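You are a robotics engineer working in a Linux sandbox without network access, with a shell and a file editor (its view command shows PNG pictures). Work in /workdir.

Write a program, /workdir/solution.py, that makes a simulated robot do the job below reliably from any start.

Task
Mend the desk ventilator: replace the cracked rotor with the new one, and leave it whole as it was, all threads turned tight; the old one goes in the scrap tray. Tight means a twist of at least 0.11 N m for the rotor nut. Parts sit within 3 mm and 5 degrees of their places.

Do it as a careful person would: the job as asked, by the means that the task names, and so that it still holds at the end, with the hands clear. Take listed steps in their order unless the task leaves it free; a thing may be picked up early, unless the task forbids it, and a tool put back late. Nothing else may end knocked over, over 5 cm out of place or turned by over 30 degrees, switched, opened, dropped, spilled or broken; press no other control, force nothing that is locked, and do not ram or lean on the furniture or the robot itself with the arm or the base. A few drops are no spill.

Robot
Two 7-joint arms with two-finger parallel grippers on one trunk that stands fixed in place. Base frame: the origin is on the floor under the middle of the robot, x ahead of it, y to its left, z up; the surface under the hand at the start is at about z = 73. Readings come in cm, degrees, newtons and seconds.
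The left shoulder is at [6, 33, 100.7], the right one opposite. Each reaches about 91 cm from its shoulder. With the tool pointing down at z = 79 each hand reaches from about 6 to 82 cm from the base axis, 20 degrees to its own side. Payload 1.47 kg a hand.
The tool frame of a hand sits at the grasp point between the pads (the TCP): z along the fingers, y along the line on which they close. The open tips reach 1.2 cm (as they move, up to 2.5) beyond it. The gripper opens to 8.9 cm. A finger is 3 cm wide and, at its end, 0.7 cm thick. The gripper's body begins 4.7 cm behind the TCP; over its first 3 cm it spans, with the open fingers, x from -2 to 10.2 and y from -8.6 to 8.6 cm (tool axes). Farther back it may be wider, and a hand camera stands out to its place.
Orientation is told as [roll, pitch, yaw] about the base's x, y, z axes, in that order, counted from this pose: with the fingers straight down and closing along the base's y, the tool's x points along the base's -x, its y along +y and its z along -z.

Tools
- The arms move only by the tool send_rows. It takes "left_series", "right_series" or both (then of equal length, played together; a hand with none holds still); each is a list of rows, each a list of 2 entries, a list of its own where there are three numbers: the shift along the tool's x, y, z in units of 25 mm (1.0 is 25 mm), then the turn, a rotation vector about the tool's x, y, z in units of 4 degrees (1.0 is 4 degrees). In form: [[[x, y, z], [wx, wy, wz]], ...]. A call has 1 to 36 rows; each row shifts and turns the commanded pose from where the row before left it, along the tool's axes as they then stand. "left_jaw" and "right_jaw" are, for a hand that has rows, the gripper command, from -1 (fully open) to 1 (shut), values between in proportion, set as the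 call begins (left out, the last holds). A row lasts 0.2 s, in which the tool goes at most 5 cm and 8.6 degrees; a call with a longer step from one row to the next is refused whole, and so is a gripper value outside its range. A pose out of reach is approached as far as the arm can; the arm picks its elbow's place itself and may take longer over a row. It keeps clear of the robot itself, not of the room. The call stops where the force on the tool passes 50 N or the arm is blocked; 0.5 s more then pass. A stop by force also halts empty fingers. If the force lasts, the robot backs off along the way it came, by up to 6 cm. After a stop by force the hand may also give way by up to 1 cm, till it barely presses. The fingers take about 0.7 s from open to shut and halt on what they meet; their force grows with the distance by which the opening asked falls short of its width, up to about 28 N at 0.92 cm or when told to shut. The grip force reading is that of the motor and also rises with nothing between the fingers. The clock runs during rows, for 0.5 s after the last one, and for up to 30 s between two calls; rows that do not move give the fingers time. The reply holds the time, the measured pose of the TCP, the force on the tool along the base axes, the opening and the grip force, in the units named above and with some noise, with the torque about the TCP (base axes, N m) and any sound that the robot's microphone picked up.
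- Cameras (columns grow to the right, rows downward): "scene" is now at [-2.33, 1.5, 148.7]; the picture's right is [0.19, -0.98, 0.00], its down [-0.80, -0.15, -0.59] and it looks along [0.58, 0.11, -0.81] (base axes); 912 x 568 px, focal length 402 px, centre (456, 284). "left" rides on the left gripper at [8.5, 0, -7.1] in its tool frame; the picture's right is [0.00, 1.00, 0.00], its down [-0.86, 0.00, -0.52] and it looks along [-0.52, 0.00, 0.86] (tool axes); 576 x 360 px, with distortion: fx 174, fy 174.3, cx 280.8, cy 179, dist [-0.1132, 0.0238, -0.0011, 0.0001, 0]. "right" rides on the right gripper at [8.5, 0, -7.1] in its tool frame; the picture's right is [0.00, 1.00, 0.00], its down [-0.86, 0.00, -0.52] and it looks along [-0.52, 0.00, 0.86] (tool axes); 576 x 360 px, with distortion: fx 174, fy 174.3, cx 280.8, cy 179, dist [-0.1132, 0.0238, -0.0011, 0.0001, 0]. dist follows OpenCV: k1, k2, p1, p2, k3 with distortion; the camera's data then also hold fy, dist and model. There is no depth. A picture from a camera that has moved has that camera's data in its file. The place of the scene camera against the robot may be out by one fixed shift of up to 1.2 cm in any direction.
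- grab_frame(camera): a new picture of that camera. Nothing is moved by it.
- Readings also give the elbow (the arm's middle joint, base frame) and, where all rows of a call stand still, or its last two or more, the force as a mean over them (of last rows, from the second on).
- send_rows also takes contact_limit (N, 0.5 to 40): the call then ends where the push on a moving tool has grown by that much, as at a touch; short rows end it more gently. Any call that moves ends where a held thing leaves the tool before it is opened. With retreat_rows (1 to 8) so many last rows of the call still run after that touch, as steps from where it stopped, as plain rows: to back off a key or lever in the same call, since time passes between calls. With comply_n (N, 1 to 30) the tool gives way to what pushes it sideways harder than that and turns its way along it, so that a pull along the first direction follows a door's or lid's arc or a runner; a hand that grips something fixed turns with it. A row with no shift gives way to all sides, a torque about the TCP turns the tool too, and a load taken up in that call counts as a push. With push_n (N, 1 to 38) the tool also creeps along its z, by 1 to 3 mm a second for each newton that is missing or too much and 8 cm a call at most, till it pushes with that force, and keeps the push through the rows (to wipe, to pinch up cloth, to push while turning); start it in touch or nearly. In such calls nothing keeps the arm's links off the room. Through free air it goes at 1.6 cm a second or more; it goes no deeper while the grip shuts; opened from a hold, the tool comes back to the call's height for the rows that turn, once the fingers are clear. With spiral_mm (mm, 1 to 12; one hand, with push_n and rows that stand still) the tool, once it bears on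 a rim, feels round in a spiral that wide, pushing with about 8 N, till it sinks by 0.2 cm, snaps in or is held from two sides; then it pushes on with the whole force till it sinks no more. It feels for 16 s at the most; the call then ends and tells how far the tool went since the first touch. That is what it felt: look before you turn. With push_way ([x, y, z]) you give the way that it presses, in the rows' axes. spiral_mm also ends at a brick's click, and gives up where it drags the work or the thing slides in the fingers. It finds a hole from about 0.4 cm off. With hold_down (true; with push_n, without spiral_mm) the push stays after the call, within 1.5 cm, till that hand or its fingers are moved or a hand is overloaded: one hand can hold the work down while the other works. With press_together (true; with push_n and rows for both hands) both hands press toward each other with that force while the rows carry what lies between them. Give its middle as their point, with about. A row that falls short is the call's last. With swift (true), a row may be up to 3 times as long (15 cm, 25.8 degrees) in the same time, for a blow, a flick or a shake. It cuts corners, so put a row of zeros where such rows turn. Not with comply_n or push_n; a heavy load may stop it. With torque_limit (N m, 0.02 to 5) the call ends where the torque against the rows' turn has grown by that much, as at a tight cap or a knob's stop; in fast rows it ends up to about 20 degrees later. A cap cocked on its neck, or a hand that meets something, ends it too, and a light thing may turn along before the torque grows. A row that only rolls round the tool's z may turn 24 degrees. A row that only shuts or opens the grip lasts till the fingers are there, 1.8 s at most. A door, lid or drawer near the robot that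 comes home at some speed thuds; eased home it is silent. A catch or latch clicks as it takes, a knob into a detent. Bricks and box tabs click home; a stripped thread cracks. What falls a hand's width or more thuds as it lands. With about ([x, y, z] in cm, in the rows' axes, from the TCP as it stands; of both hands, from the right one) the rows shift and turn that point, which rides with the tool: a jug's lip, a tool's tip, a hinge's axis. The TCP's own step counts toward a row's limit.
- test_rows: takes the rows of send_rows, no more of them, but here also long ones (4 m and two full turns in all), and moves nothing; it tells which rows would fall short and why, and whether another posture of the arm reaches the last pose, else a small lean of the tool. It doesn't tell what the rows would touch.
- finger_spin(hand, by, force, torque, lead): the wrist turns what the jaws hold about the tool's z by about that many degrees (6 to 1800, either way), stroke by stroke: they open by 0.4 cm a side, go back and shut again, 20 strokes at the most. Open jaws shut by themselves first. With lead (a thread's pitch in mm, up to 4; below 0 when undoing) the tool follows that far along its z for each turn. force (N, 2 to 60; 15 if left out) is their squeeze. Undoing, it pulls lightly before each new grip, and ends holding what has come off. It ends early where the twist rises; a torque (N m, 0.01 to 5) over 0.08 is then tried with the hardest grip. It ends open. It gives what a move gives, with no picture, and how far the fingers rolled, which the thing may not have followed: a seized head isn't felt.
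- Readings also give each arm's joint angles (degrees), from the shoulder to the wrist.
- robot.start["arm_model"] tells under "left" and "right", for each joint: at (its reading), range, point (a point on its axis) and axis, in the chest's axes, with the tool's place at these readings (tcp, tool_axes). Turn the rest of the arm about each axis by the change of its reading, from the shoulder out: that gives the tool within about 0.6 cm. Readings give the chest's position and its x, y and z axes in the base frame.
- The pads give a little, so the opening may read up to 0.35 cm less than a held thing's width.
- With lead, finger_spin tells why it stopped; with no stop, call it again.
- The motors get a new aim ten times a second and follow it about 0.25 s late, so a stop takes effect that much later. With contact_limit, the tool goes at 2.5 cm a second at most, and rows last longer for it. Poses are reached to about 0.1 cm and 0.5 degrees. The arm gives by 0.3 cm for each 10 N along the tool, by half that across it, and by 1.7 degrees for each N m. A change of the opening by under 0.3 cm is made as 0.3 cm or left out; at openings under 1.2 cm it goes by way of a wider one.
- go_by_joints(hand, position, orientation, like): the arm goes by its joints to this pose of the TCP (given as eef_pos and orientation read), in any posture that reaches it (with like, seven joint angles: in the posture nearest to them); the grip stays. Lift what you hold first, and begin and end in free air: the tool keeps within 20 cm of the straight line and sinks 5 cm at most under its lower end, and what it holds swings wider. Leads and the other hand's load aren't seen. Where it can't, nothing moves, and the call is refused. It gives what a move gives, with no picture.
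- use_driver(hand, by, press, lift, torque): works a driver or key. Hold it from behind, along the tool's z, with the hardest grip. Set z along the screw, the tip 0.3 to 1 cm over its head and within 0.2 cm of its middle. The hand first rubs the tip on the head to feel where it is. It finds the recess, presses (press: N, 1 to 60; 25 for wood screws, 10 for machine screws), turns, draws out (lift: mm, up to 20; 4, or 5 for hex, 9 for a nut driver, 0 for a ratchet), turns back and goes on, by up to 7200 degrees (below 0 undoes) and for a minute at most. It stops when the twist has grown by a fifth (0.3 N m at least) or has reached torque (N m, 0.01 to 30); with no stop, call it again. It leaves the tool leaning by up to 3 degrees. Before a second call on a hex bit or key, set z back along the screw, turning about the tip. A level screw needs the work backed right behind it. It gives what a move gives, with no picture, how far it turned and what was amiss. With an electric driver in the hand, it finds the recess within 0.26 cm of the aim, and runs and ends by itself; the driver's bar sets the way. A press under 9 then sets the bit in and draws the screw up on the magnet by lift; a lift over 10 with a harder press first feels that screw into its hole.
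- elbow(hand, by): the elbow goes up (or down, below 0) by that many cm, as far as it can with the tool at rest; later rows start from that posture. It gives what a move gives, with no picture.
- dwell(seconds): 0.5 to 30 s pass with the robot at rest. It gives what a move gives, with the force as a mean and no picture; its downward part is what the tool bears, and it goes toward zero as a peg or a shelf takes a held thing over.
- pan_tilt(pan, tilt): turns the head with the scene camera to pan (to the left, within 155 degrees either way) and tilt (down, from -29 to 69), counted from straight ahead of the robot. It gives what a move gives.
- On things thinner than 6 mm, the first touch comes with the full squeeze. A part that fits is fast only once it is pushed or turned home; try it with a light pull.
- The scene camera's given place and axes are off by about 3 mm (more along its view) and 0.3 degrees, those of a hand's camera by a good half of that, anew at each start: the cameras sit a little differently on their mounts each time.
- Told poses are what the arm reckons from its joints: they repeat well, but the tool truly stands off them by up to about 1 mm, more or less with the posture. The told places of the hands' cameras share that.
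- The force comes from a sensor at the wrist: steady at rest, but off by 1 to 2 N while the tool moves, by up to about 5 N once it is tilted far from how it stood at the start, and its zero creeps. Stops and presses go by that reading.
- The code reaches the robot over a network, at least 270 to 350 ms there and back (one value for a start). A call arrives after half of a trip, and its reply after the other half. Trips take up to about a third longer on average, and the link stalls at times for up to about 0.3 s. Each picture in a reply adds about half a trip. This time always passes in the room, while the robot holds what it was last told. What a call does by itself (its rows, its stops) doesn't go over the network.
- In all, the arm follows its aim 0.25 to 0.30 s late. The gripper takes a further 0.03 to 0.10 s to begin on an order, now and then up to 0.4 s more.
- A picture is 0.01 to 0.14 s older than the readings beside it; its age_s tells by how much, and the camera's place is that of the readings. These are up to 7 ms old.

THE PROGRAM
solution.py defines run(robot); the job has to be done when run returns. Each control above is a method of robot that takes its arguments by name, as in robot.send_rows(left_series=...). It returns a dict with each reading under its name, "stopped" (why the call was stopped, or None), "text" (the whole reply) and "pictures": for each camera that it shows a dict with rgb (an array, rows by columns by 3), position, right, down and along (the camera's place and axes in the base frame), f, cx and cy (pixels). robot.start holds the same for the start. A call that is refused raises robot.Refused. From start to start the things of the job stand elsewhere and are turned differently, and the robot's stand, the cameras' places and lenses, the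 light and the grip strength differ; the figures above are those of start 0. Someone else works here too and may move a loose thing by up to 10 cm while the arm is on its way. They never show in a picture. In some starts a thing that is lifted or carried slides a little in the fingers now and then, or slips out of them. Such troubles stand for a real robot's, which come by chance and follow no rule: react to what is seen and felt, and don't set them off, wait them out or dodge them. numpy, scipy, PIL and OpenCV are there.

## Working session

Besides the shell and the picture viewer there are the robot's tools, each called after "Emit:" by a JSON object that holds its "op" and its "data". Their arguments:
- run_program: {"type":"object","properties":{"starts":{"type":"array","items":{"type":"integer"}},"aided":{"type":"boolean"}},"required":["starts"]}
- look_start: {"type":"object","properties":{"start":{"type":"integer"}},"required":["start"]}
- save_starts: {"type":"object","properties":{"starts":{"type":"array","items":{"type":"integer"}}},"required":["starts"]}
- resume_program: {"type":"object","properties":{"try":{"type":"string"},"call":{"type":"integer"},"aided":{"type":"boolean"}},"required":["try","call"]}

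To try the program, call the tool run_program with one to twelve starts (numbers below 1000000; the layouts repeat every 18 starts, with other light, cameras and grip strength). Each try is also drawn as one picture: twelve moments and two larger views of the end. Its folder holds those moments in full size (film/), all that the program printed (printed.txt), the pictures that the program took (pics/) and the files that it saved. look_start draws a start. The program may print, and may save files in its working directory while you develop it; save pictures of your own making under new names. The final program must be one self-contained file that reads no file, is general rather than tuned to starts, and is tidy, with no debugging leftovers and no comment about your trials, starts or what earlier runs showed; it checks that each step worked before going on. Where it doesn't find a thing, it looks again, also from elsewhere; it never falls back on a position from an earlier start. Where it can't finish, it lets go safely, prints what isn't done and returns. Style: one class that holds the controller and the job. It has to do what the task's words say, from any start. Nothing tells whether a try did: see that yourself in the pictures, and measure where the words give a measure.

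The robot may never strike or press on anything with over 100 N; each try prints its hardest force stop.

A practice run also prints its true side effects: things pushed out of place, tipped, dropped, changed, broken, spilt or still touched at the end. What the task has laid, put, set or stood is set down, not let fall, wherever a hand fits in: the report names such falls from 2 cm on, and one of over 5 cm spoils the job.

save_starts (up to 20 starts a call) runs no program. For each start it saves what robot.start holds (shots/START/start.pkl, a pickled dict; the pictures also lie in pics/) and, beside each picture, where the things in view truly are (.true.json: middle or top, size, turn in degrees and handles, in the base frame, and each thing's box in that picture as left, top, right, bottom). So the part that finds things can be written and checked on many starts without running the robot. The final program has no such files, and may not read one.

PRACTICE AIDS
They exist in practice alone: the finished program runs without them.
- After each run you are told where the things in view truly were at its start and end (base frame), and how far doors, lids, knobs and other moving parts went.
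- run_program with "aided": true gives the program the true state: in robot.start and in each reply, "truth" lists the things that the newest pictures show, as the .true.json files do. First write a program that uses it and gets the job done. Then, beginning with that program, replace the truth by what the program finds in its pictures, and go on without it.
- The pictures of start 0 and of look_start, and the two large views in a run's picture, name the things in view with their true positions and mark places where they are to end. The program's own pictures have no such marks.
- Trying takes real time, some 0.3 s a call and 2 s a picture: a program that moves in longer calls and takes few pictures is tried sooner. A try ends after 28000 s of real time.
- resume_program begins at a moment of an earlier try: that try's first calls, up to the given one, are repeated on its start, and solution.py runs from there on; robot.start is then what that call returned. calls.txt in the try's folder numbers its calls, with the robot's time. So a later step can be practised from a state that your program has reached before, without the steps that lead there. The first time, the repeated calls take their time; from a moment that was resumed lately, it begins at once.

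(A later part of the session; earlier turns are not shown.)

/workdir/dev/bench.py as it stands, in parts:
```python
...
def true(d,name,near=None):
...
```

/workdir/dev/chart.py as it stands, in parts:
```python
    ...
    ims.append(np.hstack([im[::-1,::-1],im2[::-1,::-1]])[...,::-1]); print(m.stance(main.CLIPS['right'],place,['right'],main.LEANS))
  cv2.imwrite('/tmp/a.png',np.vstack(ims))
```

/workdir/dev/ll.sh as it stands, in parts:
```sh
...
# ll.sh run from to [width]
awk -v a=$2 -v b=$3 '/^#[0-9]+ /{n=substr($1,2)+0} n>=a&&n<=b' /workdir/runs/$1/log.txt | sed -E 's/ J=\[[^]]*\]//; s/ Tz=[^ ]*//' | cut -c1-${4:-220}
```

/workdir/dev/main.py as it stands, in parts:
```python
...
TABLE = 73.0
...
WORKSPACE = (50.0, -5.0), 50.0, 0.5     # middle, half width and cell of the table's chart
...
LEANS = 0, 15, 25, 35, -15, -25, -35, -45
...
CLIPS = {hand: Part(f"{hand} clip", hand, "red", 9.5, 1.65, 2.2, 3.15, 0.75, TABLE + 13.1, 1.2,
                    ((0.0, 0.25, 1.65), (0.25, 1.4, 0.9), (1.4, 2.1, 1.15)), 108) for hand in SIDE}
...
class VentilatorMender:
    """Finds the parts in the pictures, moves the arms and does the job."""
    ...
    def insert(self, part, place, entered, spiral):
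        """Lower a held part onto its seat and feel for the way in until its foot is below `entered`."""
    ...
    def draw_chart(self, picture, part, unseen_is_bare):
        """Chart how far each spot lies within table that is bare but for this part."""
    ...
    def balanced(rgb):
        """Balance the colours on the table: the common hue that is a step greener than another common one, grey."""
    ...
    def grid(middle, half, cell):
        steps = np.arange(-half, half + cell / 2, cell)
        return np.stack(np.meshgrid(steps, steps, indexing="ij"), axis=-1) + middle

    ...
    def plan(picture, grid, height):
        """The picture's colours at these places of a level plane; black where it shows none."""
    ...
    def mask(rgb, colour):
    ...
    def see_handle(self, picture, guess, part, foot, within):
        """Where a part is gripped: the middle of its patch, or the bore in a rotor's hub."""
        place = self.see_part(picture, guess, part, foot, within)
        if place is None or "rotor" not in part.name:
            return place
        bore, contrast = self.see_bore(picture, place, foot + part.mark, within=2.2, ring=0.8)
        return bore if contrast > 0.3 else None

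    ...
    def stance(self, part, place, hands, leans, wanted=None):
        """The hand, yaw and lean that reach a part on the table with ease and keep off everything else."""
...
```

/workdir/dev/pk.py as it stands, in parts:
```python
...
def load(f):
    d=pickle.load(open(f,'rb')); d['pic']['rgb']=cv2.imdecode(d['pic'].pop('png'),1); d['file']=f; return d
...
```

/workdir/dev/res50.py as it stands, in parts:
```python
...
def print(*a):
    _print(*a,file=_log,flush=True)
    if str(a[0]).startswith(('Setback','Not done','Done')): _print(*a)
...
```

```bash
cd /workdir && cat > dev/mq.py <<'E'
import sys,cv2,numpy as np
# mq.py cols width run name... -> /tmp/a.png  (from the run's pics folder)
cols,W,r=int(sys.argv[1]),int(sys.argv[2]),sys.argv[3]; ims=[]
for n in sys.argv[4:]:
    im=cv2.resize(cv2.imread(f'/workdir/runs/{r}/pics/{n}.png'),(W,W*5//8),interpolation=cv2.INTER_CUBIC); cv2.putText(im,n,(2,12),0,0.45,(0,255,255),1); ims.append(im)
ims+=[ims[0]*0]*(-len(ims)%cols)
cv2.imwrite('/tmp/a.png',np.vstack([np.hstack(ims[i:i+cols]) for i in range(0,len(ims),cols)]))
E
python dev/mq.py 3 560 068_start68 138_scene 140_right 168_scene 170_right 176_right 178_right 181_scene 214_scene 216_right 218_scene 237_scene 243_right; ls runs/068_start73/pics | grep png | tr '\n' ' '
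```

```text
000_left.png 000_right.png 000_scene.png 006_scene.png 011_left.png 013_left.png 020_left.png 027_left.png 034_right.png 040_right.png 045_left.png 057_left.png 072_scene.png 085_left.png 098_right.png 112_scene.png 126_left.png 128_left.png 136_scene.png 147_left.png 161_scene.png 173_left.png 175_scene.png 179_left.png 198_left.png 205_left.png 206_scene.png 208_left.png 211_left.png 228_left.png 229_left.png 230_scene.png 232_left.png 235_left.png 260_left.png 282_left.png 283_scene.png 285_left.png 288_left.png 299_left.png 301_left.png 303_left.png 305_scene.png 307_left.png 310_left.png 323_left.png 325_scene.png 328_left.png 329_scene.png 347_scene.png 353_left.png 356_left.png 359_scene.png 375_scene.png 379_scene.png 382_right.png 385_right.png 389_scene.png 413_right.png 417_right.png 434_left.png 436_scene.png 439_right.png 442_right.png 445_scene.png 468_right.png 471_right.png 473_right.png 493_right.png 496_right.png 516_right.png 519_right.png 521_right.png 524_scene.png 526_right.png 529_right.png 532_scene.png 548_scene.png 552_scene.png 554_left.png 557_left.png 585_left.png 589_left.png 592_scene.png 595_right.png 598_right.png 625_right.png 
```

View /tmp/a.png

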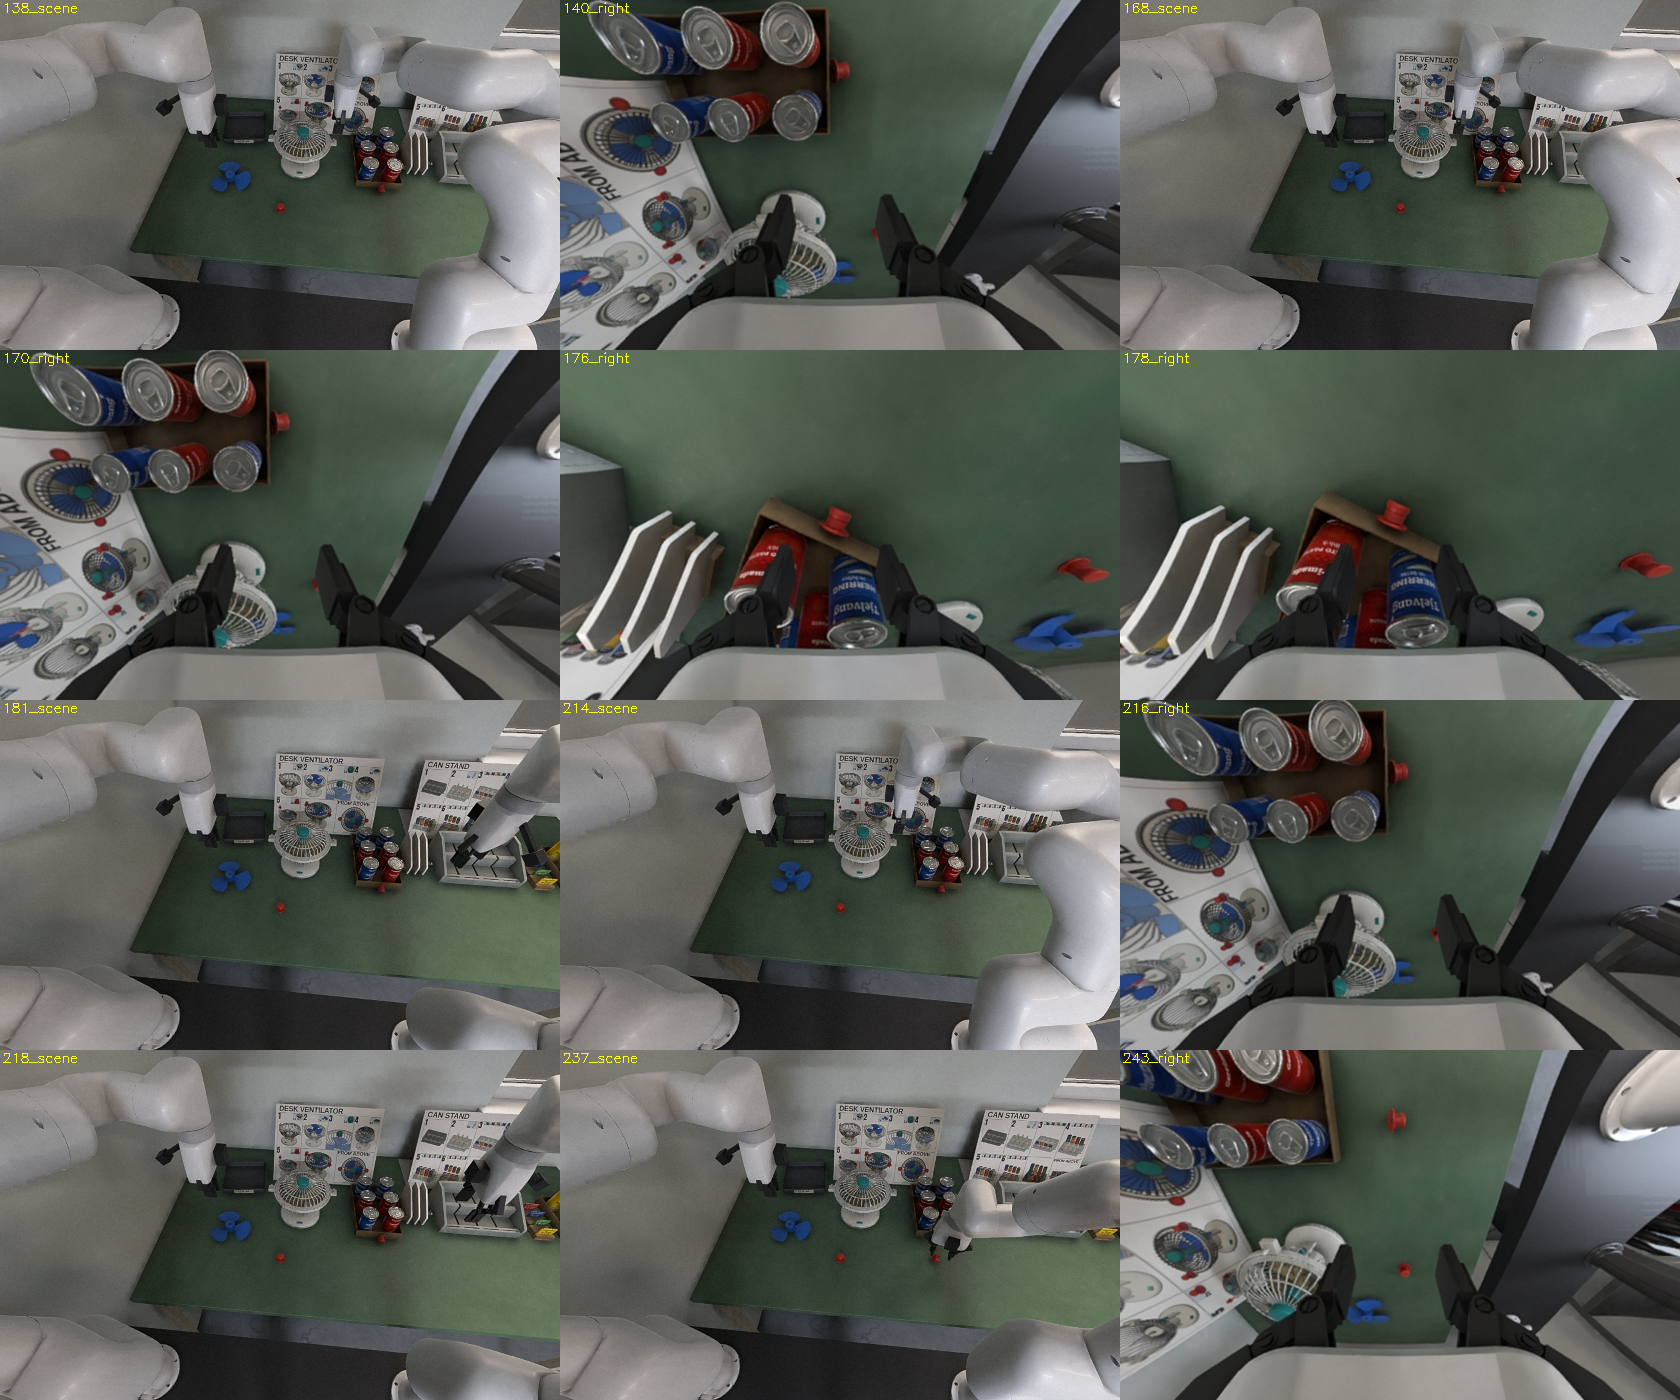

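```bash
cd /workdir && python dev/mq.py 3 560 068_start73 305_scene 310_left 323_left 325_scene 328_left 329_scene 347_scene 353_left 356_left 359_scene 375_scene 382_right
```

```text
(no output)
```

View /tmp/a.png

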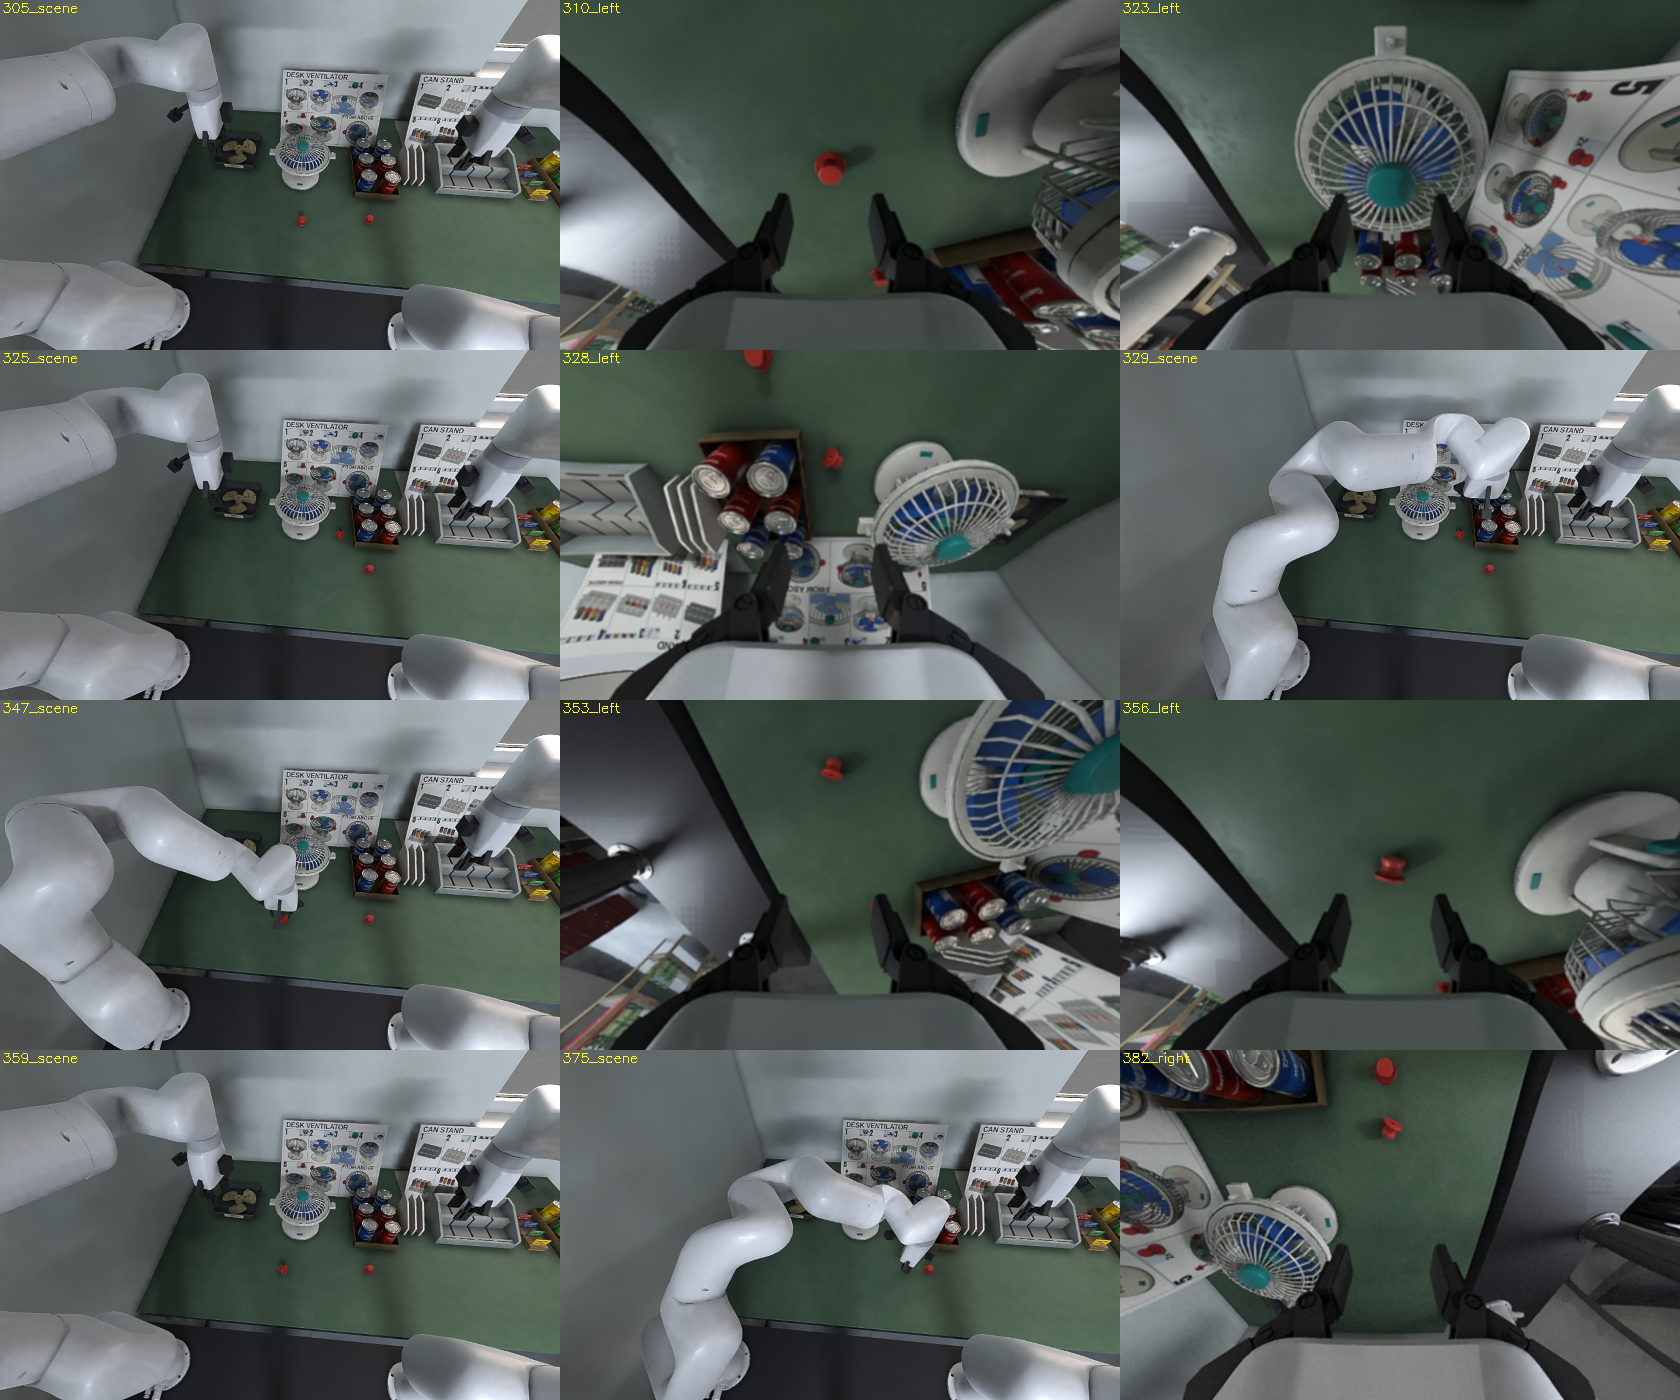

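```bash
cd /workdir && cat runs/068_start68/pics/140_right.json; echo; cat dev/pk.py; cat dev/ed.py; sed -n 132,175p runs/068_start68/calls.txt | tr '\n' ';'; python - <<'E'
import json,glob
f=sorted(glob.glob('/workdir/shots/*/pics/*scene*.true.json'))[:1]
print(f)
seen=set()
for g in sorted(glob.glob('/workdir/shots/*/pics/*.true.json'))[:30]:
    d=json.load(open(g))
    for t in (d if isinstance(d,list) else d.get('things',[])):
        if t['name'] not in seen: seen.add(t['name']); print(g.split('/')[3],{k:v for k,v in t.items() if k!='box'})
E
```

```text
{"position": [53.97, -30.94, 102.36], "right": [-1.0, 0.0032, -0.0038], "down": [0.0007, 0.856, 0.517], "along": [0.0049, 0.517, -0.856], "f": 174.0, "cx": 280.8, "cy": 179.0, "fy": 174.3, "dist": [-0.1132, 0.0238, -0.0011, 0.0001, 0], "model": "radial", "age_s": 0.085}
import sys,pickle,cv2,glob,numpy as np
# pk.py run_glob where_substring cols scale -> /tmp/a.png
def load(f):
    d=pickle.load(open(f,'rb')); d['pic']['rgb']=cv2.imdecode(d['pic'].pop('png'),1); d['file']=f; return d
if __name__=='__main__':
    ims=[]
    for f in sorted(glob.glob(f'/workdir/runs/{sys.argv[1]}/p[0-9]*.pkl')):
        d=load(f)
        sel=sys.argv[2]
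        if (sel[0].isdigit() and str(int(f[-7:-4])) in sel.split(',')) or (not sel[0].isdigit() and all(w in d['cam']+':'+'>'.join(d['where']) for w in sel.split('+'))):
            im=d['pic']['rgb'][...,::-1]; sc=float(sys.argv[4])*576/im.shape[1]
            im=cv2.resize(im,(int(576*float(sys.argv[4])),int(360*float(sys.argv[4]))),interpolation=cv2.INTER_AREA)
            cv2.putText(im,f.split('/')[-2]+' '+f[-7:-4],(2,12),0,0.4,(0,255,255),1); ims.append(im)
    c=int(sys.argv[3]); ims+= [ims[0]*0]*(-len(ims)%c)
    cv2.imwrite('/tmp/a.png',np.vstack([np.hstack(ims[i:i+c]) for i in range(0,len(ims),c)]))
import re
class Ed:
    def __init__(s,f='/workdir/dev/main.py'): s.f=f; s.s=open(f).read()
    def rep(s,a,b):
        assert s.s.count(a)==1,(s.s.count(a),a); s.s=s.s.replace(a,b)
    def method(s,name,new):
        m=re.search(r'(    @\w+\n)?    def %s\(.*?(?=\n    (def |@|# ---)|\n\ndef run)'%name,s.s,re.S)
        assert m,name
        s.s=s.s[:m.start()]+new.strip('\n')+'\n'+s.s[m.end():] if new else s.s[:m.start()]+s.s[m.end()+1:]
    def save(s): compile(s.s,s.f,'exec'); open(s.f,'w').write(s.s)
132 317.3 s grab_frame;133 321.4 s send_rows;134 322.6 s send_rows;135 324.1 s send_rows;136 327.5 s send_rows;137 327.8 s grab_frame;138 330.3 s send_rows;139 330.6 s grab_frame;140 334.6 s send_rows;141 336.8 s go_by_joints;142 339.9 s send_rows;143 347.0 s send_rows;144 347.4 s grab_frame;145 348.9 s send_rows;146 349.2 s grab_frame;147 352.5 s send_rows;148 354.9 s send_rows;149 355.2 s grab_frame;150 358.6 s send_rows;151 364.0 s send_rows;152 365.3 s send_rows;153 369.4 s send_rows;154 370.4 s send_rows;155 371.9 s send_rows;156 373.1 s send_rows;157 375.1 s send_rows;158 378.1 s send_rows;159 380.5 s send_rows;160 384.1 s send_rows;161 385.6 s send_rows;162 387.7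 s send_rows;163 388.0 s grab_frame;164 392.0 s send_rows;165 393.4 s send_rows;166 396.9 s send_rows;167 398.1 s send_rows;168 400.9 s send_rows;169 404.8 s send_rows;170 407.0 s go_by_joints;171 410.8 s send_rows;172 412.1 s send_rows;173 413.8 s send_rows;174 414.1 s grab_frame;175 418.2 s send_rows;['/workdir/shots/0/pics/000_scene.true.json']
0 {'name': 'new rotor', 'centre': [38.2, 9.9, 74.4], 'size': [13.9, 14.5, 2.8], 'yaw': 17.0, 'tilt': 0, 'foot_top_z': [73.0, 75.8]}
0 {'name': 'front guard', 'centre': [59.0, -2.0, 87.9], 'size': [19.2, 19.2, 4.9], 'yaw': -90.0, 'tilt': 0, 'foot_top_z': [85.5, 90.4]}
0 {'name': 'rotor nut', 'centre': [59.0, -2.0, 86.0], 'size': [3.0, 3.0, 2.0], 'yaw': -90.0, 'tilt': 0, 'foot_top_z': [85.0, 87.0]}
0 {'name': 'guard clip', 'centre': [59.0, 8.8, 87.2], 'size': [3.3, 3.3, 2.1], 'yaw': -90.0, 'tilt': 0, 'foot_top_z': [86.1, 88.2]}
0 {'name': 'cracked rotor', 'centre': [59.0, -2.6, 83.6], 'size': [13.9, 14.5, 2.8], 'yaw': -90.0, 'tilt': 0, 'foot_top_z': [82.2, 85.0]}
0 {'name': 'scrap', 'top': [71.0, 25.2, 73.4], 'size': [17.4, 17.4], 'yaw': -70.0}
0 {'name': 'herring can', 'centre': [53.7, -26.3, 77.8], 'size': [5.3, 5.3, 8.8], 'yaw': -56.0, 'tilt': 0, 'foot_top_z': [73.4, 82.2]}
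0 {'name': 'desk ventilator', 'centre': [59.0, -2.0, 80.1], 'size': [24.0, 20.2, 14.3], 'yaw': -90.0, 'tilt': 0, 'foot_top_z': [73.0, 87.3]}
1 {'name': 'tomato paste can', 'centre': [62.0, -26.3, 77.8], 'size': [5.3, 5.3, 8.8], 'yaw': -100.0, 'tilt': 0, 'foot_top_z': [73.4, 82.2]}
1 {'name': 'card tray', 'centre': [62.0, -30.5, 74.7], 'size': [16.0, 24.3, 3.4], 'yaw': -90.0, 'tilt': 0, 'foot_top_z': [73.0, 76.4]}
1 {'name': 'divider', 'centre': [64.0, -42.7, 78.2], 'size': [0.6, 14.0, 9.0], 'yaw': -90.0, 'tilt': 0, 'foot_top_z': [73.7, 82.7]}
```

```bash
cd /workdir && grep -n "Setback\|FIND" runs/067_start4/log.txt | cut -c1-170 | tail -40; echo; grep -n "Setback\|FIND" runs/067_start7/log.txt | cut -c1-170 | tail -30
```

```text
55:Setback-drop left clip call 52 from r=10.8 b=90 z=19.0 -> r=10.8 b=90 z=14.3 tilt 0
56:Setback in 'take the left clip off': the left clip is not in the fingers
95:Setback-test take the left clip off OK 
123:Setback-drop right clip call 114 from r=10.7 b=271 z=19.1 -> r=15.5 b=323 z=1.3 tilt 110
124:Setback in 'take the right clip off': the right clip is not in the fingers
165:      FIND right clip right -285 -15 [71.16 -6.18] 73.0 [0 0 1] true ([71.3, -6.3, 74.3], 110)
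182:Setback in 'take the right clip off': the right clip is not in the fingers
221:      FIND right clip right -285 -25 [71.54 -6.06] 73.0 [0 0 1] true ([71.7, -6.3, 74.3], 110)
227:Setback in 'take the right clip off': the right hand met something on its way
265:      FIND right clip right -300 -45 [71.58 -6.13] 73.0 [0 0 1] true ([71.7, -6.3, 74.3], 110)
269:Setback in 'take the right clip off': the right hand met something on its way
307:      FIND right clip right -300 -45 [71.54 -6.01] 73.0 [0 0 1] true ([71.7, -6.3, 74.3], 110)
311:Setback in 'take the right clip off': the right hand met something on its way
349:      FIND right clip right -300 -45 [71.53 -6.04] 73.0 [0 0 1] true ([71.7, -6.3, 74.3], 110)
353:Setback in 'take the right clip off': the right hand met something on its way
391:      FIND right clip right -300 -45 [71.61 -6.15] 73.0 [0 0 1] true ([71.7, -6.3, 74.3], 110)
395:Setback in 'take the right clip off': the right hand met something on its way
433:      FIND right clip right -300 -45 [71.54 -6.01] 73.0 [0 0 1] true ([71.7, -6.3, 74.3], 110)
437:Setback in 'take the right clip off': the right hand met something on its way
442:Setback-test take the right clip off FAILED 

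88:      FIND left clip left 270 -35 [55.94 18.1 ] 73.0 [0 0 1] true ([55.9, 17.8, 74.0], 0)
118:      FIND left clip left 285 0 [42.47 13.46] 73.0 [0. 0. 1.] true ([42.5, 13.4, 74.0], 0)
119:Setback-test take the left clip off OK 
152:Setback-drop right clip call 137 from r=12.3 b=263 z=21.9 -> r=14.2 b=316 z=1.0 tilt 180
153:Setback in 'take the right clip off': the right clip is not in the fingers
191:      FIND right clip right -285 -35 [74.36 -1.17] 73.0 [0 0 1] true ([74.2, -1.8, 74.0], 180)
197:Setback in 'take the right clip off': the right hand met something on its way
235:      FIND right clip right -285 -45 [74.38 -1.07] 73.0 [0 0 1] true ([74.2, -1.8, 74.0], 180)
241:Setback in 'take the right clip off': the right hand met something on its way
280:      FIND right clip right -285 -45 [74.35 -1.18] 73.0 [0 0 1] true ([74.2, -1.8, 74.0], 180)
318:      FIND right clip right -270 0 [ 45.54 -19.43] 73.0 [-0.5 -0.8 -0.3] true ([45.6, -19.3, 74.3], 110)
336:Setback in 'take the right clip off': the right clip is not in the fingers
363:      FIND right clip right -270 0 [ 39.94 -34.75] 73.0 [0. 0. 1.] true ([40.0, -34.7, 74.0], 0)
366:Setback-test take the right clip off OK 
451:      FIND new rotor left 270 0 [42.42 26.38] 73.0 [0 0 1] true ([42.3821774357656, 26.354846862640198, 74.4], 0)
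477:      FIND nut left 255 0 [ 42.57 -19.52] 73.0 [0. 0. 1.] true ([42.6, -19.6, 74.0], 0)
489:Setback-drop nut call 447 from r=8.8 b=233 z=22.0 -> r=3.9 b=229 z=10.4 tilt 111
490:Setback in 'screw the nut on tight': the nut is not in the fingers
540:Setback in 'screw the nut on tight': the new rotor is not in the fingers
580:      FIND nut left 226 0 [59.99  3.96] 81.72 [0 0 1] true ([60.0, 3.9, 82.6], 180)
609:      FIND nut left 255 0 [ 42.49 -19.52] 73.0 [ 0.  0. -1.] true ([42.5, -19.5, 74.0], 180)
637:      FIND nut right -270 0 [ 42.36 -19.6 ] 73.0 [ 0.  0. -1.] true ([42.5, -19.6, 74.0], 180)
722:      FIND nut right -270 0 [ 44.92 -23.07] 73.0 [0. 0. 1.] true ([45.0, -23.0, 74.0], 0)
754:      FIND nut left 255 0 [ 42.56 -19.45] 73.0 [0. 0. 1.] true ([42.6, -19.5, 74.0], 0)
769:      FIND new rotor left 240 0 [41.62 26.47] 73.0 [0 0 1] true ([41.68462203887114, 26.465029367393683, 74.4], 0)
791:      FIND nut left 255 0 [ 42.57 -19.42] 73.0 [0. 0. 1.] true ([42.6, -19.5, 74.0], 0)
829:Setback-test screw the nut on tight OK 
842:      FIND guard left 255 0 [39.95 -4.03] 73.0 [0 0 1] true ([40.0, -4.0, 75.4], 0)
866:      FIND left clip left 270 0 [42.48 13.48] 73.0 [0. 0. 1.] true ([42.5, 13.4, 74.0], 0)
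909:      FIND right clip right -270 0 [ 39.94 -34.77] 73.0 [0. 0. 1.] true ([40.0, -34.7, 74.0], 0)
```

```bash
cd /workdir && sed -n '160,182p;219,227p;263,269p' runs/067_start4/log.txt | sed -E 's/ J=\[[^]]*\]//; s/ Tz=[^ ]*//; s/take_clip_off>put_aside>make_ready>//' | cut -c1-200; echo; sed -n '189,197p;233,241p;278,296p' runs/067_start7/log.txt | sed -E 's/ J=\[[^]]*\]//; s/ Tz=[^ ]*//; s/take_clip_off>put_aside>make_ready>//' | cut -c1-200
```

```text
#150 336.2 find_loose>find_loose>look_around>rest l  p=[43.97,22.06,104.02] o=[0.2,0.2,-90.1] F=[0.4,-0.3,1.0] gap=1.6 E=33 
#151 340.0 find_loose>find_loose>look_around>travel r  p=[62.92,-11.05,97.0] o=[-0.1,0.2,90.0] F=[0.2,0.3,0.4] gap=6.03 E=-28 
#152 PIC 24 right find_loose>find_loose>look_around
#153 343.2 find_loose>find_loose>examine>look_down>look_from>travel r  p=[70.38,-10.07,97.04] o=[0.3,-25.2,75.1] F=[0.0,0.1,0.4] gap=6.03 E=-31 
#154 PIC 25 right find_loose>find_loose>examine>look_down>look_from
      FIND right clip right -285 -15 [71.16 -6.18] 73.0 [0 0 1] true ([71.3, -6.3, 74.3], 110)
#155 PIC 26 scene fetch>free_place>scene
#156 345.6 fetch>collect>travel r  p=[70.23,-9.68,97.03] o=[-0.3,-15.0,74.9] F=[-0.1,0.3,0.1] gap=6.03 E=-29 
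#157 351.1 fetch>collect>approach r  p=[70.28,-9.48,85.83] o=[0.2,-14.9,74.8] F=[0.1,0.1,0.4] gap=6.03 E=-29 
#158 352.3 fetch>collect>grip>jaw r  p=[70.26,-9.48,85.83] o=[0.2,-14.9,74.8] F=[0.2,0.2,0.4] gap=5.24 E=-29 
#159 356.1 fetch>collect>grip>settle>approach r  p=[70.7,-7.7,78.55] o=[-0.2,-15.0,74.9] F=[0.3,0.4,0.4] gap=5.24 E=-27 
#160 357.1 fetch>collect>grip>settle r  p=[70.73,-7.83,78.58] o=[-0.2,-15.1,74.9] F=[0.2,0.2,0.5] gap=5.24 E=-28 
#161 358.2 fetch>collect>grip>settle r  p=[70.84,-7.72,78.71] o=[-0.2,-15.1,74.9] F=[0.3,0.7,0.9] gap=5.24 E=-27 
#162 360.3 fetch>collect>grip r  p=[70.8,-7.19,77.16] o=[-0.6,-14.4,74.8] F=[-0.4,1.7,2.4] gap=5.24 E=-27 ['TOUCH']
#163 361.6 fetch>collect>grip>back_off r  p=[70.73,-7.46,77.35] o=[-0.4,-15.0,74.9] F=[-0.5,1.2,0.9] gap=5.24 E=-27 
#164 363.2 fetch>collect>grip>jaw r  p=[70.77,-7.46,77.36] o=[-0.4,-14.9,74.9] F=[-0.3,1.0,0.6] gap=4.05 E=-27 
#165 364.5 fetch>collect>grip>jaw r  p=[70.77,-7.45,77.36] o=[-0.4,-14.8,74.8] F=[-0.3,0.9,0.5] gap=3.51 E=-27 
#166 365.7 fetch>collect>grip>jaw r  p=[70.75,-7.47,77.4] o=[-0.4,-14.9,75.1] F=[-0.1,0.7,0.9] gap=3.04 E=-27 
#167 367.1 fetch>collect>grip>jaw r  p=[70.77,-7.43,77.36] o=[-0.5,-14.9,75.0] F=[-0.3,0.7,1.0] gap=2.52 E=-27 
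#168 368.4 fetch>collect>grip>jaw r  p=[70.77,-7.44,77.41] o=[-0.6,-14.9,74.9] F=[0.5,0.5,1.5] gap=2.04 E=-27 
#169 370.1 fetch>collect>grip>jaw r  p=[70.83,-7.48,77.51] o=[-0.4,-15.0,74.8] F=[0.4,0.4,3.4] gap=1.53 E=-27 
#170 371.6 fetch>collect>grip>jaw r  p=[70.87,-7.5,77.66] o=[-0.3,-14.9,75.2] F=[-0.6,-0.3,5.1] gap=0.76 E=-27 
Setback in 'take the right clip off': the right clip is not in the fingers
#206 449.0 find_loose>find_loose>examine>look_down>look_from>travel r  p=[70.78,-10.03,96.99] o=[-0.3,-24.9,74.9] F=[0.0,0.3,0.3] gap=6.01 E=-31 
#207 PIC 35 right find_loose>find_loose>examine>look_down>look_from
      FIND right clip right -285 -25 [71.54 -6.06] 73.0 [0 0 1] true ([71.7, -6.3, 74.3], 110)
#208 PIC 36 scene fetch>free_place>scene
#209 451.4 fetch>collect>travel r  p=[70.15,-11.16,96.95] o=[0.3,-25.1,75.0] F=[0.1,0.2,0.6] gap=6.01 E=-31 
#210 457.0 fetch>collect>approach r  p=[70.18,-11.0,85.38] o=[0.3,-25.1,75.1] F=[0.3,0.2,0.6] gap=6.01 E=-31 
#211 458.3 fetch>collect>grip>jaw r  p=[70.16,-11.0,85.38] o=[-0.2,-25.3,75.3] F=[-0.2,0.4,0.8] gap=5.28 E=-31 
#212 462.1 fetch>collect>grip>settle>approach r  p=[70.91,-8.48,80.21] o=[-0.4,-23.9,75.2] F=[0.2,0.5,1.1] gap=5.28 E=-30 ['TOUCH']
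Setback in 'take the right clip off': the right hand met something on its way
#248 540.0 find_loose>find_loose>examine>look_down>look_from>travel r  p=[71.76,-12.87,96.87] o=[-0.4,-45.1,90.3] F=[-0.1,0.3,0.1] gap=6.01 E=-36 
#249 PIC 45 right find_loose>find_loose>examine>look_down>look_from
      FIND right clip right -300 -45 [71.58 -6.13] 73.0 [0 0 1] true ([71.7, -6.3, 74.3], 110)
#250 PIC 46 scene fetch>free_place>scene
#251 543.0 fetch>collect>travel r  p=[67.52,-13.15,96.92] o=[0.2,-45.0,59.6] F=[0.3,0.0,0.4] gap=6.01 E=-35 
#252 549.6 fetch>collect>approach r  p=[67.7,-13.03,84.16] o=[-0.5,-44.1,60.4] F=[-0.7,0.6,1.9] gap=6.01 E=-36 ['TOUCH']
Setback in 'take the right clip off': the right hand met something on its way

#172 389.6 find_loose>find_loose>examine>look_down>look_from>travel r  p=[72.87,-6.88,97.02] o=[-0.6,-34.7,75.3] F=[-0.1,-0.7,0.4] gap=6.05 E=-31 
#173 PIC 32 right find_loose>find_loose>examine>look_down>look_from
      FIND right clip right -285 -35 [74.36 -1.17] 73.0 [0 0 1] true ([74.2, -1.8, 74.0], 180)
#174 PIC 33 scene fetch>free_place>scene
#175 392.0 fetch>collect>travel r  p=[72.61,-7.63,97.0] o=[0.2,-35.0,74.9] F=[-0.2,-0.5,0.1] gap=6.05 E=-31 
#176 398.0 fetch>collect>approach r  p=[72.53,-7.73,84.49] o=[0.2,-35.0,74.9] F=[-0.2,-0.7,0.1] gap=6.05 E=-32 
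#177 399.4 fetch>collect>grip>jaw r  p=[72.52,-7.73,84.48] o=[0.2,-35.0,74.9] F=[-0.2,-0.8,0.2] gap=5.25 E=-32 
#178 402.2 fetch>collect>grip>settle>approach r  p=[73.5,-5.86,82.12] o=[-0.5,-34.0,75.3] F=[-0.7,-1.0,0.6] gap=5.25 E=-30 ['TOUCH']
Setback in 'take the right clip off': the right hand met something on its way
#214 483.6 find_loose>find_loose>examine>look_down>look_from>travel r  p=[72.49,-8.17,96.91] o=[0.0,-45.1,74.5] F=[-1.0,-1.0,0.3] gap=6.05 E=-36 
#215 PIC 42 right find_loose>find_loose>examine>look_down>look_from
      FIND right clip right -285 -45 [74.38 -1.07] 73.0 [0 0 1] true ([74.2, -1.8, 74.0], 180)
#216 PIC 43 scene fetch>free_place>scene
#217 486.7 fetch>collect>travel r  p=[72.32,-8.88,96.96] o=[0.0,-45.1,75.0] F=[-0.3,-0.9,0.3] gap=6.05 E=-36 
#218 493.3 fetch>collect>approach r  p=[72.26,-9.08,83.33] o=[0.0,-44.8,75.0] F=[-0.6,-1.0,2.1] gap=6.05 E=-37 
#219 494.6 fetch>collect>grip>jaw r  p=[72.26,-9.08,83.33] o=[0.3,-44.8,74.9] F=[-0.7,-0.2,1.7] gap=5.25 E=-37 
#220 496.5 fetch>collect>grip>settle>approach r  p=[72.66,-7.78,82.87] o=[-0.1,-43.3,75.2] F=[-0.8,-0.6,0.4] gap=5.25 E=-36 ['TOUCH']
Setback in 'take the right clip off': the right hand met something on its way
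#256 577.1 find_loose>find_loose>examine>look_down>look_from>travel r  p=[72.84,-6.87,96.83] o=[0.0,-34.6,75.1] F=[-0.8,-1.0,0.8] gap=6.05 E=-36 
#257 PIC 52 right find_loose>find_loose>examine>look_down>look_from
      FIND right clip right -285 -45 [74.35 -1.18] 73.0 [0 0 1] true ([74.2, -1.8, 74.0], 180)
#258 PIC 53 scene fetch>free_place>scene
#259 579.8 fetch>collect>travel r  p=[72.27,-8.97,96.82] o=[-0.2,-45.2,74.8] F=[0.1,-1.4,0.8] gap=6.05 E=-41 
#260 586.3 fetch>collect>approach r  p=[72.32,-8.96,83.32] o=[-0.1,-45.2,75.3] F=[-0.5,-1.2,0.8] gap=6.05 E=-42 
#261 587.6 fetch>collect>grip>jaw r  p=[72.34,-8.98,83.32] o=[-0.1,-45.2,75.2] F=[-0.3,-1.0,0.5] gap=5.25 E=-42 
#262 591.6 fetch>collect>grip>settle>approach r  p=[73.61,-3.88,77.97] o=[0.0,-45.2,75.2] F=[0.0,-1.5,0.8] gap=5.25 E=-38 
#263 594.0 fetch>collect>grip r  p=[74.17,-2.51,76.47] o=[-0.1,-44.9,75.2] F=[-0.2,-1.4,0.8] gap=5.25 E=-36 ['TOUCH']
#264 595.2 fetch>collect>grip>back_off r  p=[74.0,-2.5,76.65] o=[0.0,-45.0,75.2] F=[-0.5,-1.2,0.7] gap=5.25 E=-36 
#265 596.5 fetch>collect>grip>jaw r  p=[74.02,-2.51,76.66] o=[-0.1,-45.0,75.2] F=[-0.3,-1.3,0.9] gap=4.03 E=-36 
#266 597.5 fetch>collect>grip>jaw r  p=[74.02,-2.51,76.66] o=[-0.1,-45.0,75.2] F=[0.0,-0.9,1.0] gap=3.52 E=-36 
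#267 599.0 fetch>collect>grip>jaw r  p=[74.02,-2.51,76.66] o=[-0.1,-45.0,75.2] F=[-0.6,-1.2,0.7] gap=3.23 E=-36 
#268 600.5 fetch>collect>grip>jaw r  p=[74.02,-2.51,76.66] o=[-0.1,-45.0,75.2] F=[-0.4,-1.1,0.9] gap=3.23 E=-36 
#269 601.6 fetch>collect>grip>jaw r  p=[74.02,-2.51,76.66] o=[-0.1,-45.0,75.2] F=[-0.2,-1.2,1.0] gap=3.23 E=-36 
#270 602.6 fetch>collect>grip>jaw r  p=[74.02,-2.51,76.66] o=[-0.1,-45.0,75.2] F=[-0.1,-1.3,0.8] gap=3.23 E=-36 
#271 603.7 fetch>collect>grip>jaw r  p=[74.02,-2.51,76.66] o=[-0.1,-45.0,75.2] F=[-0.4,-1.3,0.8] gap=3.23 E=-36 
#272 604.8 fetch>collect>grip>jaw r  p=[74.02,-2.51,76.66] o=[-0.1,-45.0,75.2] F=[0.0,-1.2,1.0] gap=3.23 E=-36 
#273 606.4 fetch>collect>take>shift r  p=[74.02,-2.56,77.52] o=[-0.1,-45.0,75.2] F=[-1.0,-1.1,0.8] gap=3.23 E=-36 
```

```bash
cd /workdir && cat > dev/t27.py <<'E'
import sys,json,cv2,numpy as np,types
sys.path.insert(0,'/workdir/dev')
import main as M
from main import *
def pic(run,n):
    d=json.load(open(f'/workdir/runs/{run}/pics/{n}.json')); d={k:np.array(v) if isinstance(v,list) else v for k,v in d.items()}
    d['rgb']=VentilatorMender.balanced(np.float32(cv2.imread(f'/workdir/runs/{run}/pics/{n}.png')[...,::-1])); return d
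def mk(c):
    m=VentilatorMender(types.SimpleNamespace(start={})); m.centre=np.array(c,float); m.bearing=90.; return m
if __name__=='__main__':
    m=mk((64,-2)); p=pic('068_start68','140_right'); part=CLIPS['right']
    pl=m.see_handle(p,np.array([54,-31.]),part,TABLE,12); print(pl); m.places[part.name]=pl
    m.draw_chart(p,part,True); print(m.stance(part,pl,['right'],LEANS))
    im=np.uint8(np.clip(m.chart*30+128,0,255)); im=cv2.resize(im[::-1,::-1],None,fx=4,fy=4,interpolation=cv2.INTER_NEAREST)
    rgb=cv2.resize(np.uint8(np.clip(m.plan(p,m.grid(*WORKSPACE),TABLE),0,255))[::-1,::-1,::-1],None,fx=4,fy=4)
    cv2.imwrite('/tmp/a.png',np.hstack([rgb,cv2.cvtColor(im,8)]))
E
python dev/t27.py
```

```text
[ 53.20387576 -31.59630016]
('right', -300, 0)
```

View /tmp/a.png

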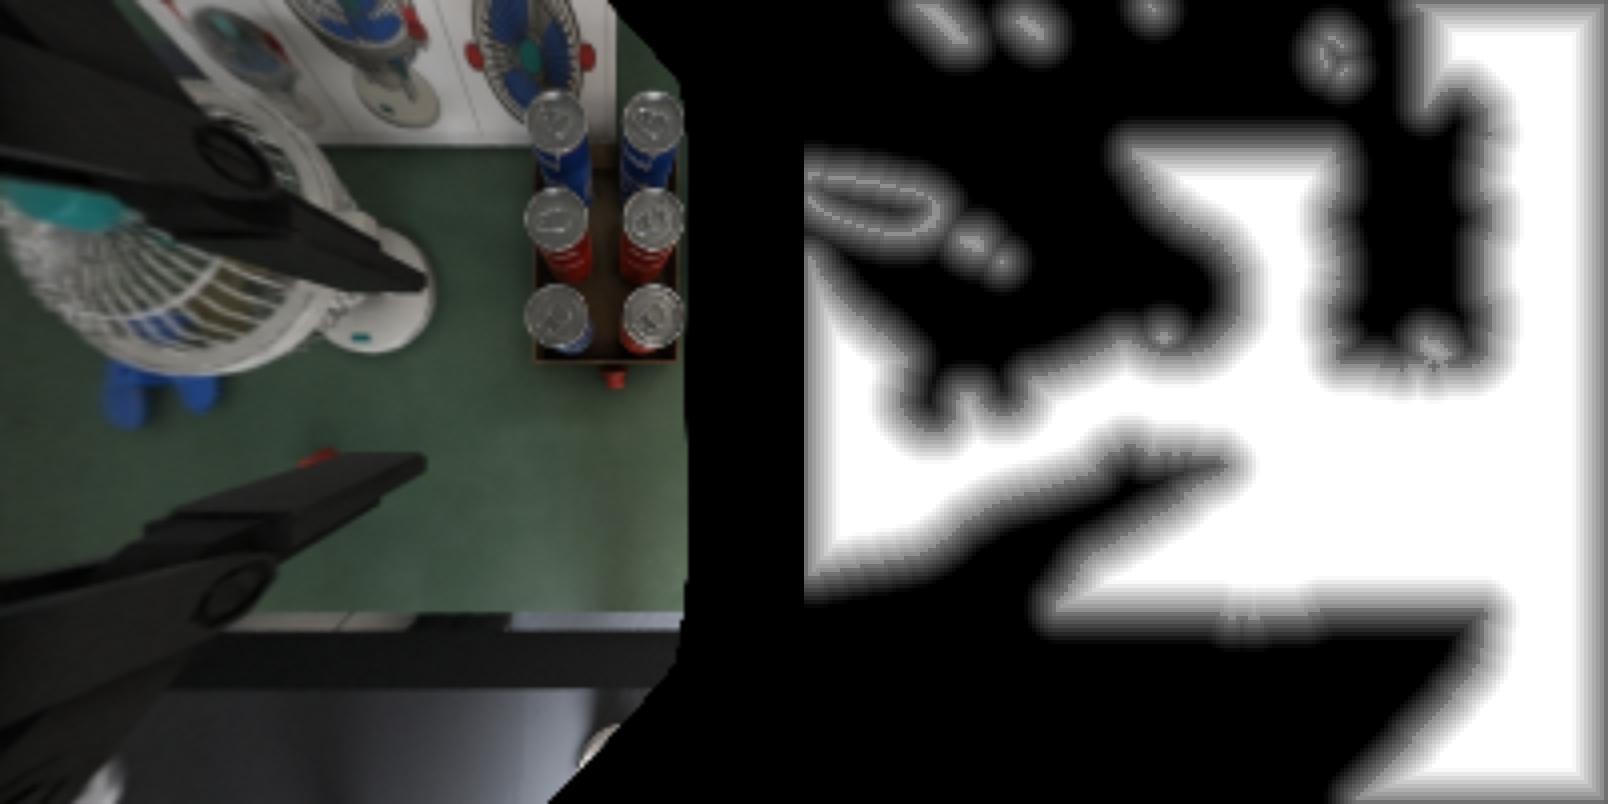

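```bash
cd /workdir && cat > dev/t28.py <<'E'
from t27 import *
import glob,os
out=[]
for run,c in (('068_start68',(64,-2)),('068_start73',(59,-2)),('068_start67',(59,3)),('068_start69',(64,3)),('068_start63',(59,-2)),('068_start66',(59,-2))):
    names=[os.path.basename(f)[:-4] for f in sorted(glob.glob(f'/workdir/runs/{run}/pics/*.png'))][3:]
    names=names[:[i for i,n in enumerate(names) if 'scene' in n][1]+1]
    m=mk(c); grid=m.grid(*WORKSPACE); low=np.zeros(grid.shape[:2],bool)
    print(names)
    for n in names:
        p=pic(run,n)
        for h in (0,3.5,7):
            rgb=m.plan(p,grid,TABLE+h)
            low|=ndimage.binary_opening(m.mask(rgb,'table')&~m.mask(rgb,'teal'),iterations=3)
    rgb=np.uint8(np.clip(m.plan(pic(run,names[0]),grid,TABLE),0,255))[...,::-1].copy()
    rgb[~low]=rgb[~low]//2+np.uint8([0,110,110])
    out.append(cv2.resize(rgb[::-1,::-1],None,fx=2.6,fy=2.6))
cv2.imwrite('/tmp/a.png',np.vstack([np.hstack(out[:3]),np.hstack(out[3:])]))
E
cd dev && python t28.py
```

```text
['006_scene', '011_left', '013_left', '020_left', '027_left', '035_right', '041_right', '046_left', '058_left', '072_scene']
['006_scene', '011_left', '013_left', '020_left', '027_left', '034_right', '040_right', '045_left', '057_left', '072_scene']
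['006_scene', '011_left', '013_left', '020_left', '027_left', '035_right', '041_right', '046_left', '058_left', '072_scene']
['006_scene', '011_left', '013_left', '020_left', '022_left', '029_left', '036_right', '042_right', '044_right', '050_left', '062_left', '076_scene']
['006_scene', '011_left', '018_left', '025_left', '033_right', '040_right', '046_left', '058_left', '074_scene']
['006_scene', '011_left', '018_left', '025_left', '033_right', '040_right', '046_left', '058_left', '073_scene']
```

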